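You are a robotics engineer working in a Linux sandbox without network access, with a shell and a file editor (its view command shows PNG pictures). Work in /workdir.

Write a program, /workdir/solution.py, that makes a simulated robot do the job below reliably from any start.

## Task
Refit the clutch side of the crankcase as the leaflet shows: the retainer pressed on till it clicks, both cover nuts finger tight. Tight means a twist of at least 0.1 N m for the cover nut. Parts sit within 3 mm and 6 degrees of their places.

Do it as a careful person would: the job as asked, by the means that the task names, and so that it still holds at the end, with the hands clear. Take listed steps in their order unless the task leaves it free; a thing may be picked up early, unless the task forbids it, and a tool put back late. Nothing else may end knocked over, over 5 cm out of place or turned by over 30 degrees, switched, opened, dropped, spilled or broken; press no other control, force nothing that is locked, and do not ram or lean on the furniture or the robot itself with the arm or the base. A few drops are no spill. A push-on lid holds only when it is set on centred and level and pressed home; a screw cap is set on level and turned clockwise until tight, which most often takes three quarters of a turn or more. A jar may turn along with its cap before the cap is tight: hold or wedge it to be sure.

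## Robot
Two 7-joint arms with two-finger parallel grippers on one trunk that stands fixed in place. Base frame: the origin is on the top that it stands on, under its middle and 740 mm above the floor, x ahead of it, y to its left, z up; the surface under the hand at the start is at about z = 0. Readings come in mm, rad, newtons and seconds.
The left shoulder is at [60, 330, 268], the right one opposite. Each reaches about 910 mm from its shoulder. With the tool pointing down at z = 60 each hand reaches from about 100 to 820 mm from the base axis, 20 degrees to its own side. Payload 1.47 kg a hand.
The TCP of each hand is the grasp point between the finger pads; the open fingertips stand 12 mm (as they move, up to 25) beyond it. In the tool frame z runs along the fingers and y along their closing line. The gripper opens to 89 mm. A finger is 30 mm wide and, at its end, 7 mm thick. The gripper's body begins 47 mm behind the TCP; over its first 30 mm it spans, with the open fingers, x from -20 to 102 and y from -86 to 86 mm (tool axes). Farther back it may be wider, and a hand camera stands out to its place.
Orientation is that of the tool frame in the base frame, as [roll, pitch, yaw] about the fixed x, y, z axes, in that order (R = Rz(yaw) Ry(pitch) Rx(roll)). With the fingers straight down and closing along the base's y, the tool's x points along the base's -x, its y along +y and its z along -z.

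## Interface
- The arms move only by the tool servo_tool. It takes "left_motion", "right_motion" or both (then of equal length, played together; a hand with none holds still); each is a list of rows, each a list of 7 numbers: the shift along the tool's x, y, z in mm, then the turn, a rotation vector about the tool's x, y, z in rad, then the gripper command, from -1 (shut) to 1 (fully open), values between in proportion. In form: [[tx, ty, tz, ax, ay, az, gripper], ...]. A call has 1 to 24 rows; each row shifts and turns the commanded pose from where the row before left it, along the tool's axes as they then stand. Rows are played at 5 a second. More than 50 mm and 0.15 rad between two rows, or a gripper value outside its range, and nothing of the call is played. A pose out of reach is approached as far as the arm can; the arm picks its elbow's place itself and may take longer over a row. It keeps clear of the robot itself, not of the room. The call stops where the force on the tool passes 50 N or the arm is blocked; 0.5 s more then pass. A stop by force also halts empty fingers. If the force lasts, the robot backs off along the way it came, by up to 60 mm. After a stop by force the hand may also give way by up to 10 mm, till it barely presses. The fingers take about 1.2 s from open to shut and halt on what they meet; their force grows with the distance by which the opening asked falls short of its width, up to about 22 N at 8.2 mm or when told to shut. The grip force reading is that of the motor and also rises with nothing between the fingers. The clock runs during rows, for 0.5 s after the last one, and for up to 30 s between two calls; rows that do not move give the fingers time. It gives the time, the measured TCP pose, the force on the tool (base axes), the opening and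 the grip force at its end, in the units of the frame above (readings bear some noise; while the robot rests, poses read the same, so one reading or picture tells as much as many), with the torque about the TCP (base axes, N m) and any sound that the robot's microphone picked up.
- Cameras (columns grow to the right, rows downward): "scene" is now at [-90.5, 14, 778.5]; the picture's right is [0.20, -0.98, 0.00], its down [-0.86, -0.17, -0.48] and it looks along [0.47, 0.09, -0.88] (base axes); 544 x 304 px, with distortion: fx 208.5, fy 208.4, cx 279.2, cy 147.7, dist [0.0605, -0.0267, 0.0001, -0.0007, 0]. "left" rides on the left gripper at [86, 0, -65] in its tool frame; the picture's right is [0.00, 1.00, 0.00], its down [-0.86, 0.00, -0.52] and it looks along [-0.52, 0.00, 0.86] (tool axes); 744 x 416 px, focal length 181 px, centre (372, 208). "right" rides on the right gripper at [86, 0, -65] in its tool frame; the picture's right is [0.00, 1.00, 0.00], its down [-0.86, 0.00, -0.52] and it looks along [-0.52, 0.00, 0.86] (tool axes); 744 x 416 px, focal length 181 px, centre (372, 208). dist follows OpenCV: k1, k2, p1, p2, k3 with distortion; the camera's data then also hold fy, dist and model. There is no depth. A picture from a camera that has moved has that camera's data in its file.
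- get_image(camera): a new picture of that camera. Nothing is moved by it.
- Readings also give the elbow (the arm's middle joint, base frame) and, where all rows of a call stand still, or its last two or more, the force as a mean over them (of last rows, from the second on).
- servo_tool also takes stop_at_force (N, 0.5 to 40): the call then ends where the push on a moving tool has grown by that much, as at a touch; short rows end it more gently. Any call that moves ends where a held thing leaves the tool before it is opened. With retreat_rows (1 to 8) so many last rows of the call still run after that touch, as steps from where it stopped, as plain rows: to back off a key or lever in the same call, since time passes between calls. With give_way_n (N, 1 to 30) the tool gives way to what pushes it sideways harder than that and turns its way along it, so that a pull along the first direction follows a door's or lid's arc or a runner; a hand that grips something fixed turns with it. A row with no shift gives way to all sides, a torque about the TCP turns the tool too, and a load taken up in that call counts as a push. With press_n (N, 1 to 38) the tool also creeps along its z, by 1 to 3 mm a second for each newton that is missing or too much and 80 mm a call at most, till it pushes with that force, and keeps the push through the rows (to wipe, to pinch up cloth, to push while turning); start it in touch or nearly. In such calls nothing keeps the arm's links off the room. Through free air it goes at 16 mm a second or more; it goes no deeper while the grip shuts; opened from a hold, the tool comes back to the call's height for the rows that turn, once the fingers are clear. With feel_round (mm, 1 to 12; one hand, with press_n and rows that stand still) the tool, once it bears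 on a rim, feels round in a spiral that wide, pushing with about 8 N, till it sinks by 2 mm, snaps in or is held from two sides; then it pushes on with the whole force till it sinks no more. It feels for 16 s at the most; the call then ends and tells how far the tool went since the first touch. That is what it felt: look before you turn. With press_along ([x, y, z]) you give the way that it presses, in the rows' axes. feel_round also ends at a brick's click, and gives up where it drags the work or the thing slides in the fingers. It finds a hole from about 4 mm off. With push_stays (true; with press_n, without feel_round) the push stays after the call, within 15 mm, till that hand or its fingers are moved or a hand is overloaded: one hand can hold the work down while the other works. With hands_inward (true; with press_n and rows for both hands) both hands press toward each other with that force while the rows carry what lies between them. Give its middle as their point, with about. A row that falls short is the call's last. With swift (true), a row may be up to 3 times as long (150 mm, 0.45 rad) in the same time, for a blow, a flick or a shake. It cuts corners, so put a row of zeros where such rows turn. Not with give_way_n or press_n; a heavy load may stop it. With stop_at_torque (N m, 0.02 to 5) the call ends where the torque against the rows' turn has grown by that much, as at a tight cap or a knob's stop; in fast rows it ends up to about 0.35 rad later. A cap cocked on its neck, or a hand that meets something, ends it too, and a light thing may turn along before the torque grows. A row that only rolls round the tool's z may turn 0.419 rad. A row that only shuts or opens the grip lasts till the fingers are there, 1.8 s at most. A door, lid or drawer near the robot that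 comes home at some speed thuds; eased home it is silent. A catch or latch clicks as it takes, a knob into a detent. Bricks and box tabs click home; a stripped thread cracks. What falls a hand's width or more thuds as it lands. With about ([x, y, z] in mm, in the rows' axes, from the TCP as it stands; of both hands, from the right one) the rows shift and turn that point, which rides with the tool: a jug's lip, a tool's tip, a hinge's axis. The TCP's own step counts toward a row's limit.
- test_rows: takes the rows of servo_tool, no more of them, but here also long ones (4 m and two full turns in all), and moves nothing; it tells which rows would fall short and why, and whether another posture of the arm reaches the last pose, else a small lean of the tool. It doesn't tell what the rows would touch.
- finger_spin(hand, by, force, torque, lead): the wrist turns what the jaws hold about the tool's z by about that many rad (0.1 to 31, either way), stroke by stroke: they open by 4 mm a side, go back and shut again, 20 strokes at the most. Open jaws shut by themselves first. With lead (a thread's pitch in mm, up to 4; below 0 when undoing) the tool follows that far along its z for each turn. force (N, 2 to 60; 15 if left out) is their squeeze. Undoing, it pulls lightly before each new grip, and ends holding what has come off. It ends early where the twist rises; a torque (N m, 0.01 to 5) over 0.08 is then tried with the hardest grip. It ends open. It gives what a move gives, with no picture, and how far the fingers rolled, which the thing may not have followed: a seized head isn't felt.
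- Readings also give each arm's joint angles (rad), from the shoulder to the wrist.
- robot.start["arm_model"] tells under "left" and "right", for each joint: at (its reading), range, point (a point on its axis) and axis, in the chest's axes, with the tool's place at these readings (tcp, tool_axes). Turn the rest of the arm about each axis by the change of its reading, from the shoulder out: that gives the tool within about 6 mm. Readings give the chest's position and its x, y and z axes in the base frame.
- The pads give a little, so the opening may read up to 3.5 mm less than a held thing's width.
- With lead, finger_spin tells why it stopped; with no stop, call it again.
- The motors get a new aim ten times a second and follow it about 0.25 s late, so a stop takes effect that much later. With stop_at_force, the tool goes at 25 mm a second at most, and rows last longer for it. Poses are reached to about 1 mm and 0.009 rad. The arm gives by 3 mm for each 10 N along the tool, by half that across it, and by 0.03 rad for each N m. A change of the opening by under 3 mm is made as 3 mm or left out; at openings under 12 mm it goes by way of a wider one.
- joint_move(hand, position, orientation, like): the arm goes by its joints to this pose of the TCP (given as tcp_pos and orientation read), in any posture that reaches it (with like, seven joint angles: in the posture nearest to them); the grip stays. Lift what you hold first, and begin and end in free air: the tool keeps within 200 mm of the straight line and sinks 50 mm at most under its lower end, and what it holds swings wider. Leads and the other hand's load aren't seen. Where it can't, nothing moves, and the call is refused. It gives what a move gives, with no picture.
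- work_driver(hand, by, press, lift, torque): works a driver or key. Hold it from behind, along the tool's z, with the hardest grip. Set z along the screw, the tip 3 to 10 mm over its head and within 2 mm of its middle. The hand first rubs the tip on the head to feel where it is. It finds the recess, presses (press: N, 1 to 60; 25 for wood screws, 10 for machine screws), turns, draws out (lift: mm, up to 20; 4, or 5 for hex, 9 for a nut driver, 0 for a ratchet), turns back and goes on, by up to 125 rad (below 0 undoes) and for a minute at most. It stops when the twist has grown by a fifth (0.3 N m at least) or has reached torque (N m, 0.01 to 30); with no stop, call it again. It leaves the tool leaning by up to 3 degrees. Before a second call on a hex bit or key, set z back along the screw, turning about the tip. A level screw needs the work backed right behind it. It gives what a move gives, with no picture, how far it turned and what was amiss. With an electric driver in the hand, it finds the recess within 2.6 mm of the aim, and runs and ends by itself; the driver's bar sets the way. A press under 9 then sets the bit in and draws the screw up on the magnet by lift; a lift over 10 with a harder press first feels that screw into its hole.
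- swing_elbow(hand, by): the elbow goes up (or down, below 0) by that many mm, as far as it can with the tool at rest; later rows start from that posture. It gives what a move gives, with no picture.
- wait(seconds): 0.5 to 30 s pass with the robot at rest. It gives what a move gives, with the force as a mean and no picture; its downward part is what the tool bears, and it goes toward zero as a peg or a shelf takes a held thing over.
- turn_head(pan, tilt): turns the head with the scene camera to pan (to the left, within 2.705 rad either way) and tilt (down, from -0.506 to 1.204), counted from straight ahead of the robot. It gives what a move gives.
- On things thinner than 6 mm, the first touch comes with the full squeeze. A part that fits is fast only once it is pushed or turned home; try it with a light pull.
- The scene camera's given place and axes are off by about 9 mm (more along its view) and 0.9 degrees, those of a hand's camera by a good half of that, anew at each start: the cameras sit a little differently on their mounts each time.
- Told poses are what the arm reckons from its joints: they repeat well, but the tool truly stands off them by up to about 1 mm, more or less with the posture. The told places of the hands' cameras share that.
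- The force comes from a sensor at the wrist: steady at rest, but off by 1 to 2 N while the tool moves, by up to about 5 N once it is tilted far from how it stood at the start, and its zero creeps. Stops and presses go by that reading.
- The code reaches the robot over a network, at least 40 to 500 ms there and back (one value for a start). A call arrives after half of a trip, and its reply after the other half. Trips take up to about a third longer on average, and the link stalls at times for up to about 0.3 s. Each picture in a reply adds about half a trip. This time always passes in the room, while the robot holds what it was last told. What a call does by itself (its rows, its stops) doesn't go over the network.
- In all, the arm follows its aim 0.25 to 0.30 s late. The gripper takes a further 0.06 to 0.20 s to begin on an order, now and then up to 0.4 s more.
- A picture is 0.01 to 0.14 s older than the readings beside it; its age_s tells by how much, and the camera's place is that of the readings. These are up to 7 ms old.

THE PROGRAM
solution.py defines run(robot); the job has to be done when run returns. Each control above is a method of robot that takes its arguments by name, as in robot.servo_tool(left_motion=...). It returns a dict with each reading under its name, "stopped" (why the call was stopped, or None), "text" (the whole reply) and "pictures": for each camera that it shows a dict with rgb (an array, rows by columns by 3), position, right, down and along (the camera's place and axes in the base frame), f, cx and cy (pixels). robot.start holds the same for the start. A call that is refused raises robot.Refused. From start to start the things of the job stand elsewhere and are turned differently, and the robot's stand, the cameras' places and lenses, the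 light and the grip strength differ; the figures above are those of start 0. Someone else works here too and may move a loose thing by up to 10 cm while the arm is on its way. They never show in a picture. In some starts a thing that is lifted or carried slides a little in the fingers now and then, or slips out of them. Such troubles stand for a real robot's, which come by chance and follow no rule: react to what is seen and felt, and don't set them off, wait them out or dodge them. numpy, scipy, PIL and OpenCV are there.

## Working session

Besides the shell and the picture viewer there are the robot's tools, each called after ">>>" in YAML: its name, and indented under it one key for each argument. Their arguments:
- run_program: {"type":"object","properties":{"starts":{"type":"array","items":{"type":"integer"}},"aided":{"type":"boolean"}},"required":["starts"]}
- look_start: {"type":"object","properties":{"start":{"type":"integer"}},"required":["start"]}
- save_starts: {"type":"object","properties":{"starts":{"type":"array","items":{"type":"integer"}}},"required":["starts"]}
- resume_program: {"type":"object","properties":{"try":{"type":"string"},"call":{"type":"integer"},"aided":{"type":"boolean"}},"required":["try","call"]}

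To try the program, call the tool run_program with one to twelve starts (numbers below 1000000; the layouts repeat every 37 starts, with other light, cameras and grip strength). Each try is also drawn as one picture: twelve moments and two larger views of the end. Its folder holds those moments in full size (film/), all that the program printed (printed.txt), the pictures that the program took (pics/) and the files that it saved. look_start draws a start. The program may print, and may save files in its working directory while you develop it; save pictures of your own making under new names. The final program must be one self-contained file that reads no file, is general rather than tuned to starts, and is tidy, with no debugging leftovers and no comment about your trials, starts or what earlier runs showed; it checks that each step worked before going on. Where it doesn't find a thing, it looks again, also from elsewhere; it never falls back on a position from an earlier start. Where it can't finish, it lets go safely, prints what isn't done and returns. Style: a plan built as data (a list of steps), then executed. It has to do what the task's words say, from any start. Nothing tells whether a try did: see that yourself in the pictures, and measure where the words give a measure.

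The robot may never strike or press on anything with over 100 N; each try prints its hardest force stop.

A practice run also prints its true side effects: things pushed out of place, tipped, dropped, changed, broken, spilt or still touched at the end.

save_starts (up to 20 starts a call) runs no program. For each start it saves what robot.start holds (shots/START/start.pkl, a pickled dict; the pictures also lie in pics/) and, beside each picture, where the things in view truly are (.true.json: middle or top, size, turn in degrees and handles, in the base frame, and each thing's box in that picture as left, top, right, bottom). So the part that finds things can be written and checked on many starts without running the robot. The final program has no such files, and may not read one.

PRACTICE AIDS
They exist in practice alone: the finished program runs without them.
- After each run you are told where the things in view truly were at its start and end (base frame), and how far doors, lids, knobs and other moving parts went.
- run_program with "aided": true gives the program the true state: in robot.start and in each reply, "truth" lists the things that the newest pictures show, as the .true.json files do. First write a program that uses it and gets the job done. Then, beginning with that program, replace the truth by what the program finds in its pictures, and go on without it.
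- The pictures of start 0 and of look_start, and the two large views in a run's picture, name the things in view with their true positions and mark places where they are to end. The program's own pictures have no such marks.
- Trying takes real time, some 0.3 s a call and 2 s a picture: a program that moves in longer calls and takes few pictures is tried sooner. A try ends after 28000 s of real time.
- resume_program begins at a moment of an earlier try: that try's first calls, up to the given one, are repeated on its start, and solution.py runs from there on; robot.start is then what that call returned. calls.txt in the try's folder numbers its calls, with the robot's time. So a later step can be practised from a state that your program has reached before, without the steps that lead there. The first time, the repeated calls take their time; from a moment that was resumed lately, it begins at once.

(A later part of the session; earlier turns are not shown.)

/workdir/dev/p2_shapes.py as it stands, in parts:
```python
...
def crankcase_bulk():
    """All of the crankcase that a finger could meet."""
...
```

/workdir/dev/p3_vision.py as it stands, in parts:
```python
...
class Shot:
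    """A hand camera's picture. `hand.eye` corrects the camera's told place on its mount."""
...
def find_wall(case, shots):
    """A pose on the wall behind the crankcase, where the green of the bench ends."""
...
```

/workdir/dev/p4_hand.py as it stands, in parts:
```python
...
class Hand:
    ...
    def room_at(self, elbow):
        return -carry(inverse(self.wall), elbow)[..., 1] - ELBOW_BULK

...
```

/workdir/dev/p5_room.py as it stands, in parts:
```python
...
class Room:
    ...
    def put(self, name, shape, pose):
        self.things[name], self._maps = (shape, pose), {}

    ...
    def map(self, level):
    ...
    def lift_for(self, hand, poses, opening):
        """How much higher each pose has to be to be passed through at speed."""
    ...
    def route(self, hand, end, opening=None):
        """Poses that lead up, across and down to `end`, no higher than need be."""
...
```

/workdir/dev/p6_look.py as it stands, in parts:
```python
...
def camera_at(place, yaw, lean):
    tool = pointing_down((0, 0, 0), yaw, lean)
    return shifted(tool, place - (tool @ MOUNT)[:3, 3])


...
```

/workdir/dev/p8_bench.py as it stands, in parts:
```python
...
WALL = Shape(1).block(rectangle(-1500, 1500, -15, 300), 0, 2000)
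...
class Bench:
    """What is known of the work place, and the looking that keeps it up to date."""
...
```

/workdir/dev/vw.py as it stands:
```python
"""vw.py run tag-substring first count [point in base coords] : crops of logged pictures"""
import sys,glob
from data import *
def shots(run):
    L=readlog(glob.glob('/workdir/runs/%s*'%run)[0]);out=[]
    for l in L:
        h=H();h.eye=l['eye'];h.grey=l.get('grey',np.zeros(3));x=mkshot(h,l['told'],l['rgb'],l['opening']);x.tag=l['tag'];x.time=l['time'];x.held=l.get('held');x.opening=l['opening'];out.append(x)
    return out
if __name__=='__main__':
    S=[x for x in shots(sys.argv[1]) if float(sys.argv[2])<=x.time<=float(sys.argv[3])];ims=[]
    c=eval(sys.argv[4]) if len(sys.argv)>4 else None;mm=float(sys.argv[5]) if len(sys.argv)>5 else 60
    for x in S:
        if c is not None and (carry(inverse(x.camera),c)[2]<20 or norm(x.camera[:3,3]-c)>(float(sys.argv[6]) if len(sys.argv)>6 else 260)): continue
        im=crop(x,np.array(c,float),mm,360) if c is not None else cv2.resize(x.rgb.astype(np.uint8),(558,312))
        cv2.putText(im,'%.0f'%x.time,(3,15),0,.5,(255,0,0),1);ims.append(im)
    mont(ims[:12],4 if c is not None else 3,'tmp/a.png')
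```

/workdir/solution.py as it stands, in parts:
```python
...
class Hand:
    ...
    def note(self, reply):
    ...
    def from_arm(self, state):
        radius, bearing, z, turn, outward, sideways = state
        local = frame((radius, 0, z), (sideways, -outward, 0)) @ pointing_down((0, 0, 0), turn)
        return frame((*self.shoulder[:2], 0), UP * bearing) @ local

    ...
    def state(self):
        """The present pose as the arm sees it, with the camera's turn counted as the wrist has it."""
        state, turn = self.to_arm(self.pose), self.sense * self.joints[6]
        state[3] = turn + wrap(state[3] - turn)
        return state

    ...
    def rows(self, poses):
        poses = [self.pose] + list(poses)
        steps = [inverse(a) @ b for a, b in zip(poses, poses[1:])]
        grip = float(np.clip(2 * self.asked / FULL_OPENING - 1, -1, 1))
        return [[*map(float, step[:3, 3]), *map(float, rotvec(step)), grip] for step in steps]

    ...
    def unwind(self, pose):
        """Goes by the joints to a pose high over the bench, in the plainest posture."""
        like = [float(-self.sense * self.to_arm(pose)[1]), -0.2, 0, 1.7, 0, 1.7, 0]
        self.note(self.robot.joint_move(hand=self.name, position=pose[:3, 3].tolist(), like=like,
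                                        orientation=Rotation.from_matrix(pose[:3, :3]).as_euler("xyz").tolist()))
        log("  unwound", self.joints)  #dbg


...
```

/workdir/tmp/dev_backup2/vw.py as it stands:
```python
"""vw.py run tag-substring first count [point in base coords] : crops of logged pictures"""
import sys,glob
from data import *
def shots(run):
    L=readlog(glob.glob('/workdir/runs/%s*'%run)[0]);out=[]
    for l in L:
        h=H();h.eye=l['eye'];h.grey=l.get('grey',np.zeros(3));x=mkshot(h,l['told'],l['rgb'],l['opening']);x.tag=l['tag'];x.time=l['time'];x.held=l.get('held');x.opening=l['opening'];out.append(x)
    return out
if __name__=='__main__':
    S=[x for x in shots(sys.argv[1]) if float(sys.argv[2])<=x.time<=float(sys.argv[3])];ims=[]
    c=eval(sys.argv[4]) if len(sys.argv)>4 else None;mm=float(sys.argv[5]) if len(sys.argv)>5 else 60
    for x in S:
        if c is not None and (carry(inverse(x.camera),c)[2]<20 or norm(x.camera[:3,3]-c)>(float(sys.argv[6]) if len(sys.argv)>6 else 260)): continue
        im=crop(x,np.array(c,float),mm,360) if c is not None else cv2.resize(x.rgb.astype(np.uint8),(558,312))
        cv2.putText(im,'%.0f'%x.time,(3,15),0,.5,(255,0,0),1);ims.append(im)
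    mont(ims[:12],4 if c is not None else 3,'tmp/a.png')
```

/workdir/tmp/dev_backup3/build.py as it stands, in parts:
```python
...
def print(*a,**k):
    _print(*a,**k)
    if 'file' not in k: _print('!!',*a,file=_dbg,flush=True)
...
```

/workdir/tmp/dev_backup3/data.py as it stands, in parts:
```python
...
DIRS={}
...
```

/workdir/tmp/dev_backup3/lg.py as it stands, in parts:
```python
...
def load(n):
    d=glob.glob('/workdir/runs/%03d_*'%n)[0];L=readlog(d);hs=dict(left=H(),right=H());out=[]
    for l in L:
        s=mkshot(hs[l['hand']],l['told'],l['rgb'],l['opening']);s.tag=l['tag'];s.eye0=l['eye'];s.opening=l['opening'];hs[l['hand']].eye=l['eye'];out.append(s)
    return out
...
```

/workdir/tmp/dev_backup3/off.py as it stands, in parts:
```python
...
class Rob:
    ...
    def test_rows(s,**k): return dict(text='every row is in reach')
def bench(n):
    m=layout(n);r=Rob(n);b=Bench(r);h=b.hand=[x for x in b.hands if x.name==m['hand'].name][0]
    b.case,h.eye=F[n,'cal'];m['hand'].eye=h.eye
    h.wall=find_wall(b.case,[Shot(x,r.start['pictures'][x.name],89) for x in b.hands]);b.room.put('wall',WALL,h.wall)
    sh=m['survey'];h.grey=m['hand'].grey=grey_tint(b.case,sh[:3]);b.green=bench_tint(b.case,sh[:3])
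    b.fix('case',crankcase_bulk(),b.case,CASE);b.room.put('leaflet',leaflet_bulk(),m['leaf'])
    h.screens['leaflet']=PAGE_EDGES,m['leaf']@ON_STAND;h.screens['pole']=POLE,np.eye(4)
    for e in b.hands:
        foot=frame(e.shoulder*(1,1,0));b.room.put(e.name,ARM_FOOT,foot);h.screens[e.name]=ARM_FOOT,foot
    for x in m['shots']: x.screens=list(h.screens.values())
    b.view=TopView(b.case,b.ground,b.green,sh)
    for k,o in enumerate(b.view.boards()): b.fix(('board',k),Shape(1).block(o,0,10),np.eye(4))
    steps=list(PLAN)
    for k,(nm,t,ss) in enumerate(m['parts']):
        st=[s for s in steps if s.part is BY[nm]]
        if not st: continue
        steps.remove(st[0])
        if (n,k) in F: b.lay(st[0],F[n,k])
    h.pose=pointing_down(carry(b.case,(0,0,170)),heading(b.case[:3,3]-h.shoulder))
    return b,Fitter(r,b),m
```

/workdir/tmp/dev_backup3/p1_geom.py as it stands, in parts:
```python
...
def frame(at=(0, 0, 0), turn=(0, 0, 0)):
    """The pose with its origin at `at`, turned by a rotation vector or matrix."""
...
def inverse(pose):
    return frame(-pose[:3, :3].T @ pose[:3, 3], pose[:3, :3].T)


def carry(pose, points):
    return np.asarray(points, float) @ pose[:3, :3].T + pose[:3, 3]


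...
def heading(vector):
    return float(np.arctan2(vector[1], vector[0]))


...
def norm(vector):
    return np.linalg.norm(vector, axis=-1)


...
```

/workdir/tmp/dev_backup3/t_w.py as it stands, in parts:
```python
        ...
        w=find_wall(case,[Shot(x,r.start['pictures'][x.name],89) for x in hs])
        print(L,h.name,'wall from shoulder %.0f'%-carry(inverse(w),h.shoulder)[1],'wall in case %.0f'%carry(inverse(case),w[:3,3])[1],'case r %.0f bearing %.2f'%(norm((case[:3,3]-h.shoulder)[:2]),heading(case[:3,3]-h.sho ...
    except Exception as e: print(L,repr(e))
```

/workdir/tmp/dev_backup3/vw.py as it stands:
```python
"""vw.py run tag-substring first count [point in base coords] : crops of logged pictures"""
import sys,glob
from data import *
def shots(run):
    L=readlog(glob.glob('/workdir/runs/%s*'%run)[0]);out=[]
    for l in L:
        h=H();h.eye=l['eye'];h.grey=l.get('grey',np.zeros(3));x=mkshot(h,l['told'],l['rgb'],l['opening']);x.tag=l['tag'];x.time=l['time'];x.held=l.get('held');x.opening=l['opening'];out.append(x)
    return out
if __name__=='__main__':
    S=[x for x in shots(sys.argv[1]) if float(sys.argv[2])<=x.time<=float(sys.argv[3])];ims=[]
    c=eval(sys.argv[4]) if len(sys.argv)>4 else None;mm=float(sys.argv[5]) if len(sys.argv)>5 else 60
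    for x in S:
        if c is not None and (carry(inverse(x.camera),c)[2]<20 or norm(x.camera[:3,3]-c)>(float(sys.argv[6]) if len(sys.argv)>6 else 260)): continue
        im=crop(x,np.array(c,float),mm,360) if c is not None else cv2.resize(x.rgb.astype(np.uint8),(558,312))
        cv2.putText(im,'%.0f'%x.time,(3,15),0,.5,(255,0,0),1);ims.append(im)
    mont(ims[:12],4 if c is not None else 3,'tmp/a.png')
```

>>> run_program:
  starts: [94,100,108,39,41,43,46,54]

```text
start 94: the program ran to its end; ended at 1066 s after 392 calls; force stops 0; side effects: none; picture: runs/027_start94/film.png
truly, at the start (base frame, mm): needle bearing middle [280.0, 542.0, 17.0], turned -45.0 degrees; clutch drum middle [368.0, 460.0, 18.0], turned -34.0 degrees; rim sprocket middle [166.0, 495.0, 13.0], turned 56.0 degrees; steel side plate middle [105.0, 158.0, 23.0], turned -87.0 degrees; sprocket cover middle [403.0, -101.0, 18.0], turned 165.0 degrees; push-on retainer middle [403.0, 621.0, 5.0], turned 144.0 degrees; cover nut middle [406.0, 294.0, 6.0], turned -39.0 degrees; cover nut middle [420.0, 173.0, 6.0], turned -121.0 degrees; clutch leaflet middle [560.0, 345.0, 133.0], turned -93.0 degrees; square parts board middle [255.0, 504.0, 8.0], turned -89.0 degrees
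truly, at the end (base frame, mm): sprocket cover middle [254.0, 269.0, 89.0], turned -90.0 degrees; cover nut middle [253.0, 235.0, 101.0], turned -16.0 degrees; cover nut middle [253.0, 195.0, 101.0], turned -77.0 degrees; narrow parts board middle [107.0, 114.0, 11.0], turned -87.0 degrees; clutch leaflet middle [560.0, 345.0, 133.0], turned -93.0 degrees; square parts board middle [255.0, 504.0, 8.0], turned -89.0 degrees
cover on the studs: it slipped out of the fingers
first cover nut tight: it slipped out of the fingers
All is fitted and checked.

start 100: the program ran to its end; ended at 7 s after 1 calls; force stops 0; side effects: none; picture: runs/027_start100/film.png
truly, at the start (base frame, mm): needle bearing middle [438.0, -555.0, 7.0], turned -43.0 degrees; clutch drum middle [795.0, -756.0, 13.0], turned 66.0 degrees; rim sprocket middle [567.0, -707.0, 4.0], turned -41.0 degrees; steel side plate middle [473.0, -146.0, 23.0], turned 168.0 degrees; sprocket cover middle [239.0, -256.0, 18.0], turned 134.0 degrees; push-on retainer middle [754.0, -614.0, 15.0], turned -121.0 degrees; cover nut middle [385.0, -449.0, 6.0], turned -124.0 degrees; clutch leaflet middle [279.0, -649.0, 133.0], turned 131.0 degrees; narrow parts board middle [430.0, -137.0, 11.0], turned 168.0 degrees
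truly, at the end (base frame, mm): needle bearing middle [438.0, -555.0, 7.0], turned -43.0 degrees; clutch drum middle [795.0, -756.0, 13.0], turned 66.0 degrees; rim sprocket middle [567.0, -707.0, 4.0], turned -41.0 degrees; steel side plate middle [473.0, -146.0, 23.0], turned 168.0 degrees; sprocket cover middle [239.0, -256.0, 18.0], turned 134.0 degrees; push-on retainer middle [754.0, -614.0, 15.0], turned -121.0 degrees; cover nut middle [385.0, -449.0, 6.0], turned -124.0 degrees; clutch leaflet middle [279.0, -649.0, 133.0], turned 131.0 degrees
Nothing is fitted: no way leads there

start 108: the program ran to its end; ended at 664 s after 453 calls; force stops 0; side effects: none; picture: runs/027_start108/film.png
truly, at the start (base frame, mm): needle bearing middle [259.0, 421.0, 7.0], turned 144.0 degrees; clutch drum middle [308.0, 501.0, 19.0], turned 44.0 degrees; rim sprocket middle [389.0, 570.0, 4.0], turned -109.0 degrees; steel side plate middle [149.0, 40.0, 23.0], turned -82.0 degrees; sprocket cover middle [457.0, -63.0, 18.0], turned 111.0 degrees; push-on retainer middle [179.0, 290.0, 11.0], turned 106.0 degrees; cover nut middle [208.0, 157.0, 14.0], turned 23.0 degrees; square parts board middle [218.0, 552.0, 8.0], turned -107.0 degrees; narrow parts board middle [155.0, -4.0, 11.0], turned -82.0 degrees
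truly, at the end (base frame, mm): clutch drum middle [252.0, 305.0, 68.0], turned 90.0 degrees; rim sprocket middle [253.0, 304.0, 73.0], turned -148.0 degrees; steel side plate middle [149.0, 40.0, 23.0], turned -82.0 degrees; sprocket cover middle [457.0, -63.0, 18.0], turned 111.0 degrees; push-on retainer middle [179.0, 290.0, 11.0], turned 106.0 degrees; cover nut middle [208.0, 157.0, 14.0], turned 23.0 degrees; cover nut middle [62.0, 226.0, 6.0], turned 160.0 degrees
retainer pressed on: no grip on it is in reach
retainer pressed on: no grip on it is in reach
retainer pressed on: no grip on it is in reach
retainer pressed on: no grip on it is in reach
retainer pressed on: no grip on it is in reach
retainer pressed on: no grip on it is in reach
retainer pressed on: no grip on it is in reach
retainer pressed on: no grip on it is in reach
Not done: retainer pressed on; side plate on the studs; cover on the studs; first cover nut tight; second cover nut tight

start 39: the program ran to its end; ended at 938 s after 362 calls; force stops 0; side effects: none; picture: runs/027_start39/film.png
truly, at the start (base frame, mm): needle bearing middle [412.0, 216.0, 7.0], turned 149.0 degrees; clutch drum middle [631.0, 684.0, 13.0], turned 21.0 degrees; rim sprocket middle [352.0, 470.0, 4.0], turned -44.0 degrees; steel side plate middle [173.0, 162.0, 23.0], turned -130.0 degrees; sprocket cover middle [250.0, 38.0, 18.0], turned 29.0 degrees; push-on retainer middle [307.0, 433.0, 5.0], turned 177.0 degrees; cover nut middle [205.0, 310.0, 6.0], turned 105.0 degrees; cover nut middle [377.0, 123.0, 6.0], turned 59.0 degrees; clutch leaflet middle [597.0, 53.0, 133.0], turned -146.0 degrees; square parts board middle [589.0, 493.0, 8.0], turned -135.0 degrees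; narrow parts board middle [144.0, 128.0, 11.0], turned -130.0 degrees
truly, at the end (base frame, mm): sprocket cover middle [406.0, 329.0, 89.0], turned -135.0 degrees; cover nut middle [380.0, 306.0, 101.0], turned -106.0 degrees; cover nut middle [352.0, 277.0, 101.0], turned 117.0 degrees; narrow parts board middle [144.0, 128.0, 11.0], turned -130.0 degrees; clutch leaflet middle [597.0, 53.0, 133.0], turned -146.0 degrees; square parts board middle [589.0, 493.0, 8.0], turned -135.0 degrees
needle bearing on the shaft: it is no longer where it was
second cover nut tight: it slipped out of the fingers
All is fitted and checked.

start 41: the program ran to its end; ended at 828 s after 312 calls; force stops 0; side effects: none; picture: runs/027_start41/film.png
truly, at the start (base frame, mm): needle bearing middle [602.0, 387.0, 17.0], turned -97.0 degrees; clutch drum middle [598.0, 638.0, 13.0], turned 174.0 degrees; rim sprocket middle [310.0, 448.0, 4.0], turned 119.0 degrees; steel side plate middle [127.0, 200.0, 23.0], turned -148.0 degrees; sprocket cover middle [157.0, -69.0, 18.0], turned 15.0 degrees; push-on retainer middle [477.0, 229.0, 5.0], turned 133.0 degrees; cover nut middle [359.0, 131.0, 6.0], turned -97.0 degrees; cover nut middle [140.0, 104.0, 6.0], turned -177.0 degrees; square parts board middle [569.0, 420.0, 8.0], turned -141.0 degrees; clutch leaflet middle [667.0, 161.0, 133.0], turned -125.0 degrees; narrow parts board middle [89.0, 177.0, 11.0], turned -148.0 degrees
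truly, at the end (base frame, mm): steel side plate middle [330.0, 255.0, 71.0], turned -133.0 degrees; sprocket cover middle [368.0, 294.0, 89.0], turned -133.0 degrees; cover nut middle [317.0, 242.0, 101.0], turned -123.0 degrees; cover nut middle [345.0, 270.0, 101.0], turned -121.0 degrees; narrow parts board middle [89.0, 177.0, 11.0], turned -148.0 degrees; clutch leaflet middle [667.0, 161.0, 133.0], turned -125.0 degrees; square parts board middle [569.0, 420.0, 8.0], turned -141.0 degrees
clutch drum on the bearing: it slipped out of the fingers
All is fitted and checked.

start 43: the program ran to its end; ended at 999 s after 338 calls; force stops 0; side effects: none; picture: runs/027_start43/film.png
truly, at the start (base frame, mm): needle bearing middle [316.0, 416.0, 7.0], turned -63.0 degrees; clutch drum middle [328.0, 529.0, 13.0], turned -75.0 degrees; rim sprocket middle [604.0, 665.0, 14.0], turned -126.0 degrees; steel side plate middle [199.0, 295.0, 23.0], turned -107.0 degrees; sprocket cover middle [315.0, 12.0, 18.0], turned -68.0 degrees; push-on retainer middle [577.0, 329.0, 5.0], turned -163.0 degrees; clutch leaflet middle [614.0, 173.0, 133.0], turned -135.0 degrees; square parts board middle [641.0, 580.0, 8.0], turned -137.0 degrees; narrow parts board middle [186.0, 253.0, 11.0], turned -107.0 degrees
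truly, at the end (base frame, mm): steel side plate middle [401.0, 326.0, 71.0], turned -135.0 degrees; sprocket cover middle [441.0, 364.0, 89.0], turned -135.0 degrees; cover nut middle [387.0, 313.0, 101.0], turned -107.0 degrees; cover nut middle [416.0, 341.0, 101.0], turned 135.0 degrees; clutch leaflet middle [614.0, 173.0, 133.0], turned -135.0 degrees; narrow parts board middle [186.0, 253.0, 11.0], turned -107.0 degrees; square parts board middle [641.0, 580.0, 8.0], turned -137.0 degrees
first cover nut tight: stopped in row 18 (left hand): the arm was blocked (arm near the robot's body); the commanded pose is now the measured one
All is fitted and checked.

start 46: the program ran to its end; ended at 914 s after 350 calls; force stops 0; side effects: none; picture: runs/027_start46/film.png
truly, at the start (base frame, mm): needle bearing middle [692.0, 499.0, 17.0], turned -75.0 degrees; clutch drum middle [601.0, 323.0, 13.0], turned -31.0 degrees; rim sprocket middle [320.0, 480.0, 4.0], turned 77.0 degrees; steel side plate middle [263.0, 210.0, 23.0], turned -138.0 degrees; sprocket cover middle [294.0, 15.0, 18.0], turned -104.0 degrees; push-on retainer middle [775.0, 562.0, 15.0], turned -175.0 degrees; cover nut middle [571.0, 245.0, 6.0], turned 89.0 degrees; cover nut middle [187.0, 304.0, 6.0], turned -3.0 degrees; narrow parts board middle [230.0, 180.0, 11.0], turned -138.0 degrees
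truly, at the end (base frame, mm): sprocket cover middle [477.0, 400.0, 89.0], turned -135.0 degrees; cover nut middle [423.0, 348.0, 101.0], turned 14.0 degrees; cover nut middle [451.0, 376.0, 101.0], turned -44.0 degrees; narrow parts board middle [230.0, 180.0, 11.0], turned -138.0 degrees; clutch leaflet middle [745.0, 194.0, 133.0], turned -133.0 degrees; square parts board middle [704.0, 520.0, 8.0], turned -122.0 degrees
needle bearing on the shaft: it slipped out of the fingers
first cover nut tight: it slipped out of the fingers
All is fitted and checked.

start 54: the program ran to its end; ended at 551 s after 327 calls; force stops 0; side effects: none; picture: runs/027_start54/film.png
truly, at the start (base frame, mm): needle bearing middle [670.0, 319.0, 7.0], turned -171.0 degrees; clutch drum middle [554.0, 451.0, 22.0], turned -17.0 degrees; rim sprocket middle [739.0, 508.0, 11.0], turned -42.0 degrees; steel side plate middle [170.0, 272.0, 23.0], turned -137.0 degrees; sprocket cover middle [228.0, 45.0, 18.0], turned 6.0 degrees; push-on retainer middle [670.0, 419.0, 5.0], turned -145.0 degrees; cover nut middle [335.0, 409.0, 6.0], turned 91.0 degrees; cover nut middle [532.0, 251.0, 6.0], turned 69.0 degrees; clutch leaflet middle [742.0, 174.0, 133.0], turned -128.0 degrees; square parts board middle [624.0, 528.0, 8.0], turned -135.0 degrees
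truly, at the end (base frame, mm): clutch drum middle [465.0, 390.0, 68.0], turned -16.0 degrees; rim sprocket middle [466.0, 390.0, 73.0], turned 105.0 degrees; steel side plate middle [197.0, 243.0, 11.0], turned -133.0 degrees; sprocket cover middle [228.0, 45.0, 18.0], turned 6.0 degrees; push-on retainer middle [465.0, 390.0, 86.0], turned -100.0 degrees; cover nut middle [335.0, 409.0, 6.0], turned 91.0 degrees
side plate on the studs: no grip on it is in reach
side plate on the studs: no grip on it is in reach
side plate on the studs: no grip on it is in reach
side plate on the studs: no grip on it is in reach
side plate on the studs: no grip on it is in reach
side plate on the studs: no grip on it is in reach
side plate on the studs: no grip on it is in reach
side plate on the studs: no grip on it is in reach
Not done: side plate on the studs; cover on the studs; first cover nut tight; second cover nut tight
```

```bash
cd /workdir/runs; cat 027_start100/debug.txt | cut -c1-200; echo; awk '/STEP retainer/{f=1} f' 027_start108/debug.txt | cut -c1-260 | head -24; echo; awk '/STEP side plate/{f=1} f' 027_start54/debug.txt | cut -c1-260 | head -24; echo; grep -B8 -A6 "arm was blocked" 027_start43/debug.txt | cut -c1-260
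```

```text
!! Nothing is fitted: no way leads there

STEP retainer pressed on 309
  raise elbow [ 0.81 -0.65  0.82  3.02  0.12  1.11  2.4 ] 697.2298403980249
  raised [ 1.22 -0.51  0.3   3.01 -0.21  1.12  2.66] 615.3514994457263
  inspect retainer 0.6 0.64 [ 16.6 -71.9   6.2] tilt 25.7 yaw 96.7
  raise elbow [ 1.62 -1.03 -0.66  3.04 -0.68  1.4  -0.15] 522.9390750853422
  raised [ 1.26 -0.89 -0.25  3.07 -0.39  1.23 -0.42] 614.5874965208272
  inspect retainer 0.54 0.46 [ 15.8 -71.3   8.9] tilt 34.1 yaw 87.8
  grip cost 12.49 lean 1.05 tool [  89.7 -101.2   31.1] tilt 154.0 yaw -89.0 held [-9.86 -0.   22.04] open 39.0 later inf
  test_rows [122.23  -0.4   45.19   1.53  -0.12   0.81] [ 1.26 -0.89 -0.25  3.07 -0.39  1.23 -0.42] left hand would fall short: row 17, 18, 19, 20, 21, 22, 23 (row 17: the arm would meet the robot's body; short by 10.0 mm and 0.175 rad; no clear posture reache
  test_rows [119.27  -0.42  42.08  -2.38  -0.28   0.29] [ 1.26 -0.89 -0.25  3.07 -0.39  1.23 -0.42] left hand would fall short: row 14, 15 (row 14: the arm would meet the robot's body; short by 14.0 mm and 0.0 rad; no clear posture reaches the last pose from h
  grip cost 14.63 lean 1.05 tool [ 57.4 -92.3  33.3] tilt 154.0 yaw -89.0 held [-14.86  -0.    22.04] open 39.0 later inf
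  test_rows [122.23  -0.4   45.19   1.53  -0.12   0.81] [ 1.26 -0.89 -0.25  3.07 -0.39  1.23 -0.42] left hand would fall short: row 17, 18, 19, 20, 21, 22, 23 (row 17: the arm would meet the robot's body; short by 10.0 mm and 0.175 rad; no clear posture reache
  test_rows [117.32  -0.43  43.04   1.23   0.21   0.99] [ 1.26 -0.89 -0.25  3.07 -0.39  1.23 -0.42] left hand would fall short: row 14, 15, 16, 17, 18, 19, 20, 21, 22, 23 (row 14: the arm would meet the robot's body; short by 6.0 mm and 0.087 rad; no clear pos
  test_rows [119.27  -0.42  42.08  -2.38  -0.28   0.29] [ 1.26 -0.89 -0.25  3.07 -0.39  1.23 -0.42] left hand would fall short: row 14, 15 (row 14: the arm would meet the robot's body; short by 14.0 mm and 0.0 rad; no clear posture reaches the last pose from h
  test_rows [122.95  -0.92  30.78  -2.2   -0.36  -0.49] [ 1.26 -0.89 -0.25  3.07 -0.39  1.23 -0.42] left hand would fall short: row 21, 22, 23 (row 21: the arm would meet the robot's body; short by 5.0 mm and 0.0 rad; no clear posture reaches the last pose fro
  test_rows [121.84  -1.    33.51  -2.31  -0.43  -0.24] [ 1.26 -0.89 -0.25  3.07 -0.39  1.23 -0.42] left hand would fall short: row 20, 21 (row 20: the arm would meet the robot's body; short by 21.0 mm and 0.0 rad; no clear posture reaches the last pose from h
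  test_rows [116.04  -0.93  33.24  -2.03  -0.13  -0.62] [ 1.26 -0.89 -0.25  3.07 -0.39  1.23 -0.42] left hand would fall short: row 8, 9, 10, 11, 12, 13, 14, 15, 16, 17, 18, 19, 20, 21, 22, 23 (row 8: the arm would meet the robot's body; short by 3.0 mm and 0.
  test_rows [122.44  -1.    36.92  -2.3   -0.52  -0.36] [ 1.26 -0.89 -0.25  3.07 -0.39  1.23 -0.42] left hand would fall short: row 20, 21 (row 20: the arm would meet the robot's body; short by 15.0 mm and 0.0 rad; no clear posture reaches the last pose from h
  test_rows [123.62  -0.91  32.42  -2.21  -0.36  -0.48] [ 1.26 -0.89 -0.25  3.07 -0.39  1.23 -0.42] left hand would fall short: row 20, 21, 22 (row 20: the arm would meet the robot's body; short by 7.0 mm and 0.0 rad; no clear posture reaches the last pose fro
  test_rows [120.21  -1.01  35.98  -2.3   -0.32  -0.14] [ 1.26 -0.89 -0.25  3.07 -0.39  1.23 -0.42] left hand would fall short: row 20, 21 (row 20: the arm would meet the robot's body; short by 22.0 mm and 0.0 rad; no clear posture reaches the last pose from h
  test_rows [114.2   -0.95  36.92  -2.    -0.11  -0.62] [ 1.26 -0.89 -0.25  3.07 -0.39  1.23 -0.42] left hand would fall short: row 8, 9, 10, 11, 12, 13, 14, 15, 16, 17, 18, 19, 20, 21, 22, 23 (row 8: the arm would meet the robot's body; short by 3.0 mm and 0.
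  test_rows [120.01  -0.66  33.62  -2.47  -0.47  -0.38] [ 1.26 -0.89 -0.25  3.07 -0.39  1.23 -0.42] left hand would fall short: row 20, 21 (row 20: the arm would meet the robot's body; short by 27.0 mm and 0.0 rad; no clear posture reaches the last pose from h
  grip cost 15.21 lean 1.15 tool [  51.8 -102.8   34.5] tilt 143.6 yaw -95.6 held [-15.22   0.    23.28] open 39.0 later inf
  test_rows [122.23  -0.4   45.19   1.53  -0.12   0.81] [ 1.26 -0.89 -0.25  3.07 -0.39  1.23 -0.42] left hand would fall short: row 17, 18, 19, 20, 21, 22, 23 (row 17: the arm would meet the robot's body; short by 10.0 mm and 0.175 rad; no clear posture reache

STEP side plate on the studs 310
  inspect side plate 0.88 0.88 [ 291.9 -123.5   22.4] tilt 0.6 yaw -1.8
  raise elbow [ 0.21 -0.9   0.5   3.04  0.29  1.25 -0.48] 772.8624304012981
  raised [ 0.43 -0.84  0.23  3.05  0.09  1.21 -0.31] 785.5476443440048
  inspect side plate 0.87 0.87 [ 292.  -123.4   21.5] tilt 1.7 yaw -1.8
  test_rows [125.44  -0.46  39.41  -1.94  -0.27  -0.7 ] [ 0.43 -0.84  0.23  3.05  0.09  1.21 -0.31] left hand would fall short: row 19, 20, 21, 22, 23 (row 19: the arm would meet the robot's body; short by 14.0 mm and 0.0 rad; no clear posture reaches the last
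  test_rows [127.57  -0.42  38.52   1.16  -0.18  -0.41] [ 0.43 -0.84  0.23  3.05  0.09  1.21 -0.31] left hand would fall short: row 19, 20, 21 (row 19: the arm would meet the robot's body; short by 6.0 mm and 0.0 rad; no clear posture reaches the last pose fro
  test_rows [128.32  -0.4   39.53  -1.99  -0.43  -0.96] [ 0.43 -0.84  0.23  3.05  0.09  1.21 -0.31] left hand would fall short: row 14, 15, 16, 17, 18, 19, 20, 21, 23 (row 14: the arm would meet the robot's body; short by 1.0 mm and 0.052 rad; no clear posture
  test_rows [127.57  -0.42  38.52  -1.98  -0.18  -0.41] [ 0.43 -0.84  0.23  3.05  0.09  1.21 -0.31] left hand would fall short: row 13, 14, 15, 16, 17, 18, 19, 20, 21, 22 (row 13: the arm would meet the robot's body; short by 3.0 mm and 0.105 rad; no clear pos
  grip cost 16.52 lean -0.60 tool [287.8 -98.3  34.6] tilt 145.6 yaw 178.2 held [10.56 -0.   22.61] open 64.5 later inf
  drag [ 292.5 -121.9   52.4] tilt 145.6 yaw 105.3 [-0.14 25.    0.  ]
  press 4 {'stop_at_force': 15} [292.3 -97.   47.7] tilt 145.8 yaw 105.6 None []
  inspect side plate 0.56 0.73 [ 289.2 -105.7   20.7] tilt 40.6 yaw -166.2
  raise elbow [ 0.53 -0.46 -0.58  2.96 -0.12  0.84 -2.5 ] 713.2187786792887
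  raised [ 0.34 -0.42 -0.35  2.96  0.03  0.83 -2.6 ] 692.9417811295205
  inspect side plate 0.84 0.86 [293.4 -84.6  10.4] tilt 25.4 yaw 2.0
!! side plate on the studs: no grip on it is in reach
STEP side plate on the studs 355
  raise elbow [ 0.1  -1.05 -0.34  3.02  0.26  1.42 -2.06] 808.2187468252891
  raised [ 0.   -1.02 -0.23  3.01  0.33  1.44 -2.14] 785.746041296002
  inspect side plate 0.8 0.84 [293.6 -84.1  12.1] tilt 25.5 yaw 1.8
  test_rows [142.59   0.14 172.59   1.39   0.05   0.29] [ 0.   -1.02 -0.23  3.01  0.33  1.44 -2.14] left hand would fall short: row 23 (row 23: the arm would meet the robot's body; short by 4.0 mm and 0.157 rad; no clear posture reaches the last pose from here
  raise elbow [-0.08 -0.79  0.87  2.93  0.5   1.17 -0.68] 707.9785901547968
  raised [ 0.52 -0.58  0.18  2.95  0.02  1.05 -0.27] 728.8807986537813

  again [0.01 0.24 0.  ] 0.73
  shut 50.5 [ 0.03 -0.24  0.46] [0.3 0.3 0.7]
  again [0.08 0.2  0.  ] 0.72
  held [-0.25 -0.13 47.47]
  hover slid [0.01 0.06 0.3 ] [-0.04  0.   -0.02] 0.71 case [0.44 0.16 0.  ] 0.6 open 50.5
  lowered [-0.5  0.6 72.9] tilt 0.3 yaw -0.3 True
  check [-0.5  0.1 72. ] tilt 0.0 yaw -0.1 0.66 proud -0.1 23.5
STEP first cover nut tight 497
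!! first cover nut tight: stopped in row 18 (left hand): the arm was blocked (arm near the robot's body); the commanded pose is now the measured one
STEP first cover nut tight 504
  raise elbow [ 1.12 -0.73  1.13  2.93  0.61  0.97  2.12] 804.697065659652
  raised [ 1.86 -0.41  0.21  2.96 -0.1   0.83  2.65] 661.7569720444505
  inspect cover nut 0.44 0.54 [ 433.5 -136.8   -5.2] tilt 0.0 yaw 144.8
  raise elbow [ 2.34 -1.04 -1.07  2.95 -0.74  1.32  0.87] 576.8204427374061
  raised [ 1.68 -0.64 -0.28  3.   -0.11  1.05  0.33] 693.1031422153135
```

```bash
cd /workdir/dev; cat > probe.py <<'E'
"""probe.py file: solution.py = p1..p5 + the file's run()"""
import sys,subprocess
subprocess.run(['python','build.py','/workdir/tmp/base.py'],cwd='/workdir/dev')
open('/workdir/solution.py','w').write(open('/workdir/tmp/base.py').read()+'\n'+open(sys.argv[1]).read())
E
cat > ../tmp/pr1.py <<'E'
def run(robot):
    robot.start.setdefault("arm_model", {"left": {"point": [0, [60, 330, 0]]}})
    h = Hand(robot, "left")
    b = -0.45
    h.unwind(h.from_arm([400, b, 460, 0, 0, 0]))
    def test(states):
        poses = [h.from_arm(s) for s in states]
        t = robot.test_rows(left_motion=h.rows(poses))["text"]
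        return t
    for r in (160, 140, 124, 110, 100):
        for turn in (0, 1.24):
            t = test([[300, b, 300, turn, 0, 0], [260, b, 120, turn, 0, 0], [r, b, 100, turn, 0, 0], [r, b, 40, turn, 0, 0]])
            print(r, turn, t[:420].replace("\n", " | "))
    for like5 in (2.9, 1.6):
        try:
            pose = h.from_arm([260, b, 330, 0, 0, 0])
            h.note(robot.joint_move(hand="left", position=pose[:3, 3].tolist(), like=[0.45, -0.5, 0, 2.0, like5, -1.3, 0],
                   orientation=Rotation.from_matrix(pose[:3, :3]).as_euler("xyz").tolist()))
            print("moved", h.joints, h.elbow, h.state(), h.reply["time"])
        except robot.Refused as e:
            print("refused", e)
E
python probe.py ../tmp/pr1.py; head -3 ../runs/027_start54/calls.txt
```

```text
1984 lines
1 8.4 s servo_tool
2 11.0 s servo_tool
3 14.7 s servo_tool
```

>>> resume_program:
  try: "027_start54"
  call: 1

```text
start 54: the program ran to its end; ended at 16 s after 13 calls; force stops 0; side effects: none; picture: runs/028_start54/film.png
truly, at the start (base frame, mm): needle bearing middle [670.0, 319.0, 7.0], turned -171.0 degrees; clutch drum middle [554.0, 451.0, 22.0], turned -17.0 degrees; rim sprocket middle [739.0, 508.0, 11.0], turned -42.0 degrees; steel side plate middle [170.0, 272.0, 23.0], turned -137.0 degrees; sprocket cover middle [228.0, 45.0, 18.0], turned 6.0 degrees; push-on retainer middle [670.0, 419.0, 5.0], turned -145.0 degrees; cover nut middle [335.0, 409.0, 6.0], turned 91.0 degrees; cover nut middle [532.0, 251.0, 6.0], turned 69.0 degrees; clutch leaflet middle [742.0, 174.0, 133.0], turned -128.0 degrees; square parts board middle [624.0, 528.0, 8.0], turned -135.0 degrees
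truly, at the end (base frame, mm): needle bearing middle [670.0, 319.0, 7.0], turned -171.0 degrees; clutch drum middle [554.0, 451.0, 22.0], turned -17.0 degrees; rim sprocket middle [739.0, 508.0, 11.0], turned -42.0 degrees; steel side plate middle [170.0, 272.0, 23.0], turned -137.0 degrees; sprocket cover middle [228.0, 45.0, 18.0], turned 6.0 degrees; push-on retainer middle [670.0, 419.0, 5.0], turned -145.0 degrees; cover nut middle [335.0, 409.0, 6.0], turned 91.0 degrees; cover nut middle [532.0, 251.0, 6.0], turned 69.0 degrees; narrow parts board middle [138.0, 241.0, 11.0], turned -137.0 degrees
160 0 left hand would fall short: row 4 (row 4: joint 2, 4 at its end (1 is at the shoulder); short by 28.0 mm and 0.0 rad; another posture of the arm reaches the last pose)
160 1.24 left hand would fall short: row 4 (row 4: joint 2, 4 at its end (1 is at the shoulder); short by 28.0 mm and 0.0 rad; another posture of the arm reaches the last pose)
140 0 left hand would fall short: row 4 (row 4: joint 2, 4 at its end (1 is at the shoulder); short by 60.0 mm and 0.0 rad; another posture of the arm reaches the last pose)
140 1.24 left hand would fall short: row 3, 4 (row 3: the arm would meet the robot's body; short by 11.0 mm and 0.0 rad; no clear posture reaches the last pose from here; it does with the tool turned by [0.192, 0.192, 0.0] rad about the base axes)
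124 0 left hand would fall short: row 3, 4 (row 3: joint 2, 4 at its end (1 is at the shoulder); short by 13.0 mm and 0.0 rad; no clear posture reaches the last pose from here; it does with the tool turned by [-0.087, 0.244, 0.0] rad about the base axes)
124 1.24 left hand would fall short: row 3, 4 (row 3: the arm would meet the robot's body; short by 27.0 mm and 0.0 rad; no clear posture reaches the last pose from here)
110 0 left hand would fall short: row 3, 4 (row 3: joint 2, 4 at its end (1 is at the shoulder); short by 27.0 mm and 0.0 rad; no clear posture reaches the last pose from here; it does with the tool turned by [-0.087, 0.244, 0.0] rad about the base axes)
110 1.24 left hand would fall short: row 3, 4 (row 3: the arm would meet the robot's body; short by 40.0 mm and 0.0 rad; no clear posture reaches the last pose from here)
100 0 left hand would fall short: row 3, 4 (row 3: joint 2, 4 at its end (1 is at the shoulder); short by 36.0 mm and 0.0 rad; no clear posture reaches the last pose from here; it does with the tool turned by [-0.175, 0.489, 0.0] rad about the base axes)
100 1.24 left hand would fall short: row 3, 4 (row 3: the arm would meet the robot's body; short by 50.0 mm and 0.0 rad; no clear posture reaches the last pose from here)
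moved [ 0.18 -0.78  0.18  2.38  0.12  1.52 -0.15] [-107.   351.3  513.1] [259.5   -0.45 329.5   -0.     0.    -0.  ] 14.5
moved [ 0.45 -0.76  0.    2.38  0.    1.52 -0.  ] [-87. 401. 517.] [259.72  -0.45 330.    -0.     0.    -0.  ] 15.6
```

```bash
cd /workdir/dev; export OMP_NUM_THREADS=1; cat > t_r.py <<'E'
from off import *
for L in range(37):
    m=pickle.load(open(DIRS[L]+'/meta.pkl','rb'));sh=np.array([60,-330 if L==26 else 330]);ot=sh*(1,-1)
    out=[]
    for t in m['truth']:
        c=np.array(t['centre']);r=norm(c[:2]-sh)
        if r<175 and 'board' not in t['name']: out.append('%s r%.0f b%.2f z%.0f (other %.0f)'%(t['name'].split()[-1],r,heading(c[:2]-sh),c[2],norm(c[:2]-ot)))
    if out: print(L,'; '.join(out))
E
python t_r.py; cd ..; python dev/vw.py 027_start54 310 360 "(170,272,20)" 120 400; cp tmp/a.png tmp/a1.png;  python dev/vw.py 027_start108 300 340 "(179,290,10)" 120 400; python - <<'E'
import cv2,numpy as np
a=cv2.imread('/workdir/tmp/a1.png');b=cv2.imread('/workdir/tmp/a.png');print(a.shape,b.shape)
w=max(a.shape[1],b.shape[1]);p=lambda x:np.pad(x,((0,0),(0,w-x.shape[1]),(0,0)))
cv2.imwrite('/workdir/tmp/a.png',np.vstack([p(a)[:360],p(b)[:360]]))
E
```

```text
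0 bearing r150 b0.01 z7 (other 678)
2 nut r146 b-0.14 z6 (other 656)
4 plate r146 b-1.09 z23 (other 534)
6 nut r149 b-1.56 z6 (other 511); plate r143 b-0.25 z23 (other 640)
8 nut r175 b-1.48 z16 (other 486)
9 nut r130 b-0.20 z6 (other 647)
10 nut r155 b-0.16 z6 (other 654)
11 nut r135 b-0.70 z6 (other 582)
12 plate r162 b-0.64 z23 (other 579)
13 plate r135 b-0.50 z23 (other 607)
15 plate r163 b-0.96 z23 (other 535); nut r170 b-0.15 z6 (other 657)
17 plate r124 b-0.49 z23 (other 612)
22 nut r167 b-0.02 z8 (other 678)
25 nut r153 b-0.31 z6 (other 630)
26 nut r150 b-0.11 z6 (other 692)
27 plate r160 b-0.07 z23 (other 667)
28 plate r158 b-0.45 z23 (other 608)
29 nut r101 b-1.53 z6 (other 559)
30 plate r160 b-0.21 z23 (other 645)
31 nut r152 b-1.04 z16 (other 535); plate r147 b-0.25 z23 (other 639)
33 nut r151 b-0.38 z6 (other 620)
34 retainer r126 b-0.32 z11 (other 631); nut r104 b-1.55 z6 (other 556)
35 nut r132 b0.00 z6 (other 673)
36 nut r162 b-1.61 z6 (other 498); nut r161 b-0.21 z6 (other 645)
(720, 1440, 3) (360, 1440, 3)
```

View /workdir/tmp/a.png

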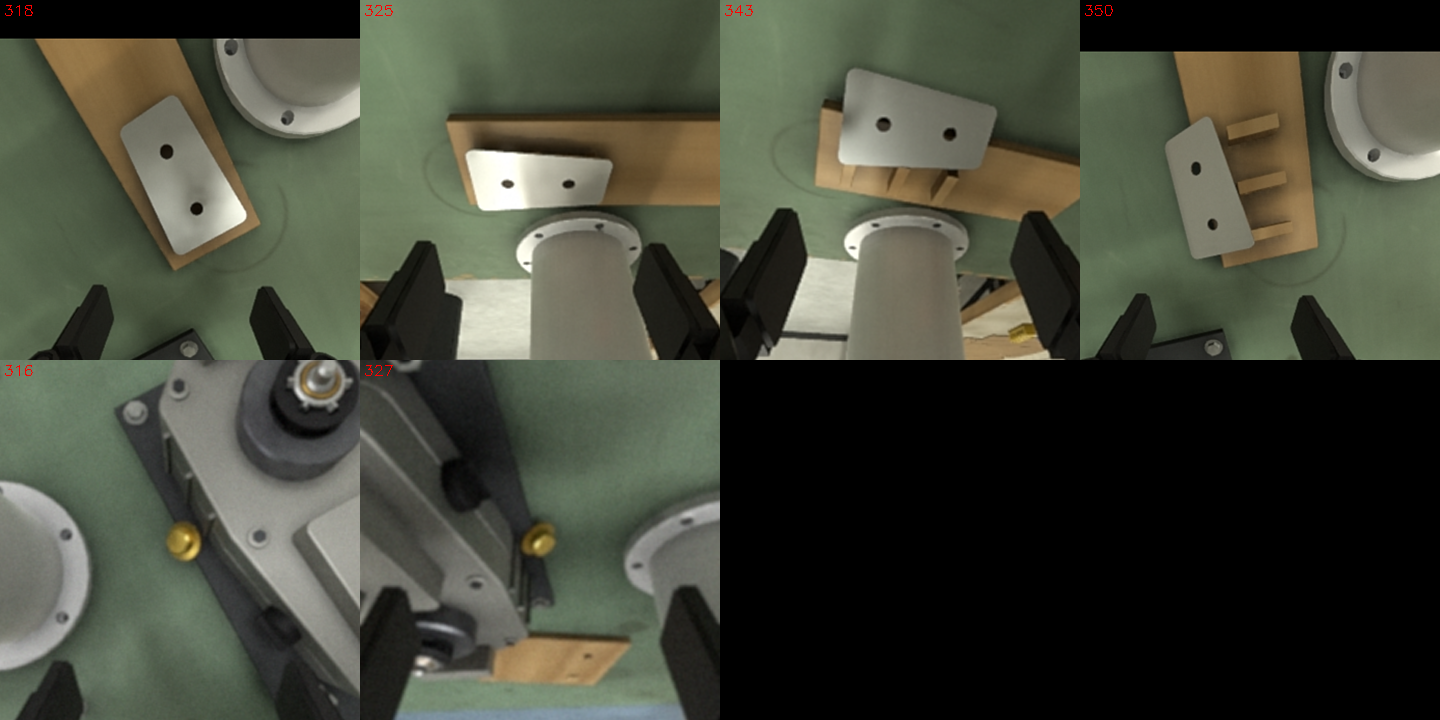

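>>> save_starts:
  starts: [100,137,174,211]

```text
shots/100: start.pkl, pics/000_scene.true.json, pics/000_right.true.json, pics/000_left.true.json
shots/137: start.pkl, pics/000_scene.true.json, pics/000_right.true.json, pics/000_left.true.json
shots/174: start.pkl, pics/000_scene.true.json, pics/000_right.true.json, pics/000_left.true.json
shots/211: start.pkl, pics/000_scene.true.json, pics/000_right.true.json, pics/000_left.true.json
```

```bash
cd /workdir/dev; export OMP_NUM_THREADS=1; cat > t_w3.py <<'E'
from off import *
np.set_printoptions(precision=2,suppress=True,linewidth=200)
for n in (26,100,137,174,211):
    r=Rob(n);b=Bench(r);shots=[Shot(x,r.start['pictures'][x.name],89) for x in b.hands]
    sc,case=max(map(find_crankcase,shots),key=lambda m:m[0]);h=b.hands[1]
    h.wall=w=find_wall(case,shots);b.room.put('wall',WALL,w);b.room.put('case',crankcase_bulk(),case)
    print(n,round(sc,2),case[:3,3],'wall',carry(inverse(case),w[:3,3])[1],'from shoulder',h.room_at(h.shoulder)+130,'hand',carry(inverse(case),h.pose[:3,3]),h.state(),'lift',b.room.lift_for(h,h.pose[None],89))
    middle=carry(case,(50,0,0))
    for turn in (1.9,0,-1.9):
        yaw=heading(middle-h.shoulder)+turn
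        pose=camera_at(middle+(50*np.cos(yaw),50*np.sin(yaw),230),yaw,0)
        print('  ',turn,b.room.route(h,frame((*pose[:2,3],h.pose[2,3]),pose[:3,:3])) is not None)
E
python t_w3.py
```

```text
26 0.65 [ 528.46 -458.06    1.29] wall 489.9999999999999 from shoulder 251.07703022410973 hand [ 55.07 170.25 390.41] [374.35  -0.6  391.7   -2.54  -0.     0.  ] lift [0.]
   1.9 True
   0 True
   -1.9 True
100 0.63 [ 531.58 -463.87   -1.92] wall 310.00000000000006 from shoulder 66.51261332984046 hand [161.19 371.56 293.92] [293.74  -1.25 292.    -1.89  -0.     0.  ] lift [1734.2]
   1.9 False
   0 False
   -1.9 False
137 0.64 [ 525.34 -465.58   -3.75] wall 494.99999999999994 from shoulder 263.0678946361422 hand [135.1  131.81 389.15] [307.26  -0.45 385.4   -2.69  -0.     0.  ] lift [0.]
   1.9 True
   0 True
   -1.9 True
174 0.67 [ 530.25 -470.17  -12.07] wall 500.0 from shoulder 262.5713316924158 hand [ 90.6   76.06 350.27] [375.52  -0.35 338.2   -2.79  -0.    -0.  ] lift [0.]
   1.9 True
   0 True
   -1.9 True
211 0.68 [ 534.31 -467.45    2.71] wall 494.99999999999994 from shoulder 253.8851739488965 hand [114.49 144.27 357.09] [331.06  -0.5  359.8   -2.65  -0.     0.  ] lift [0.]
   1.9 True
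   0 True
   -1.9 True
```

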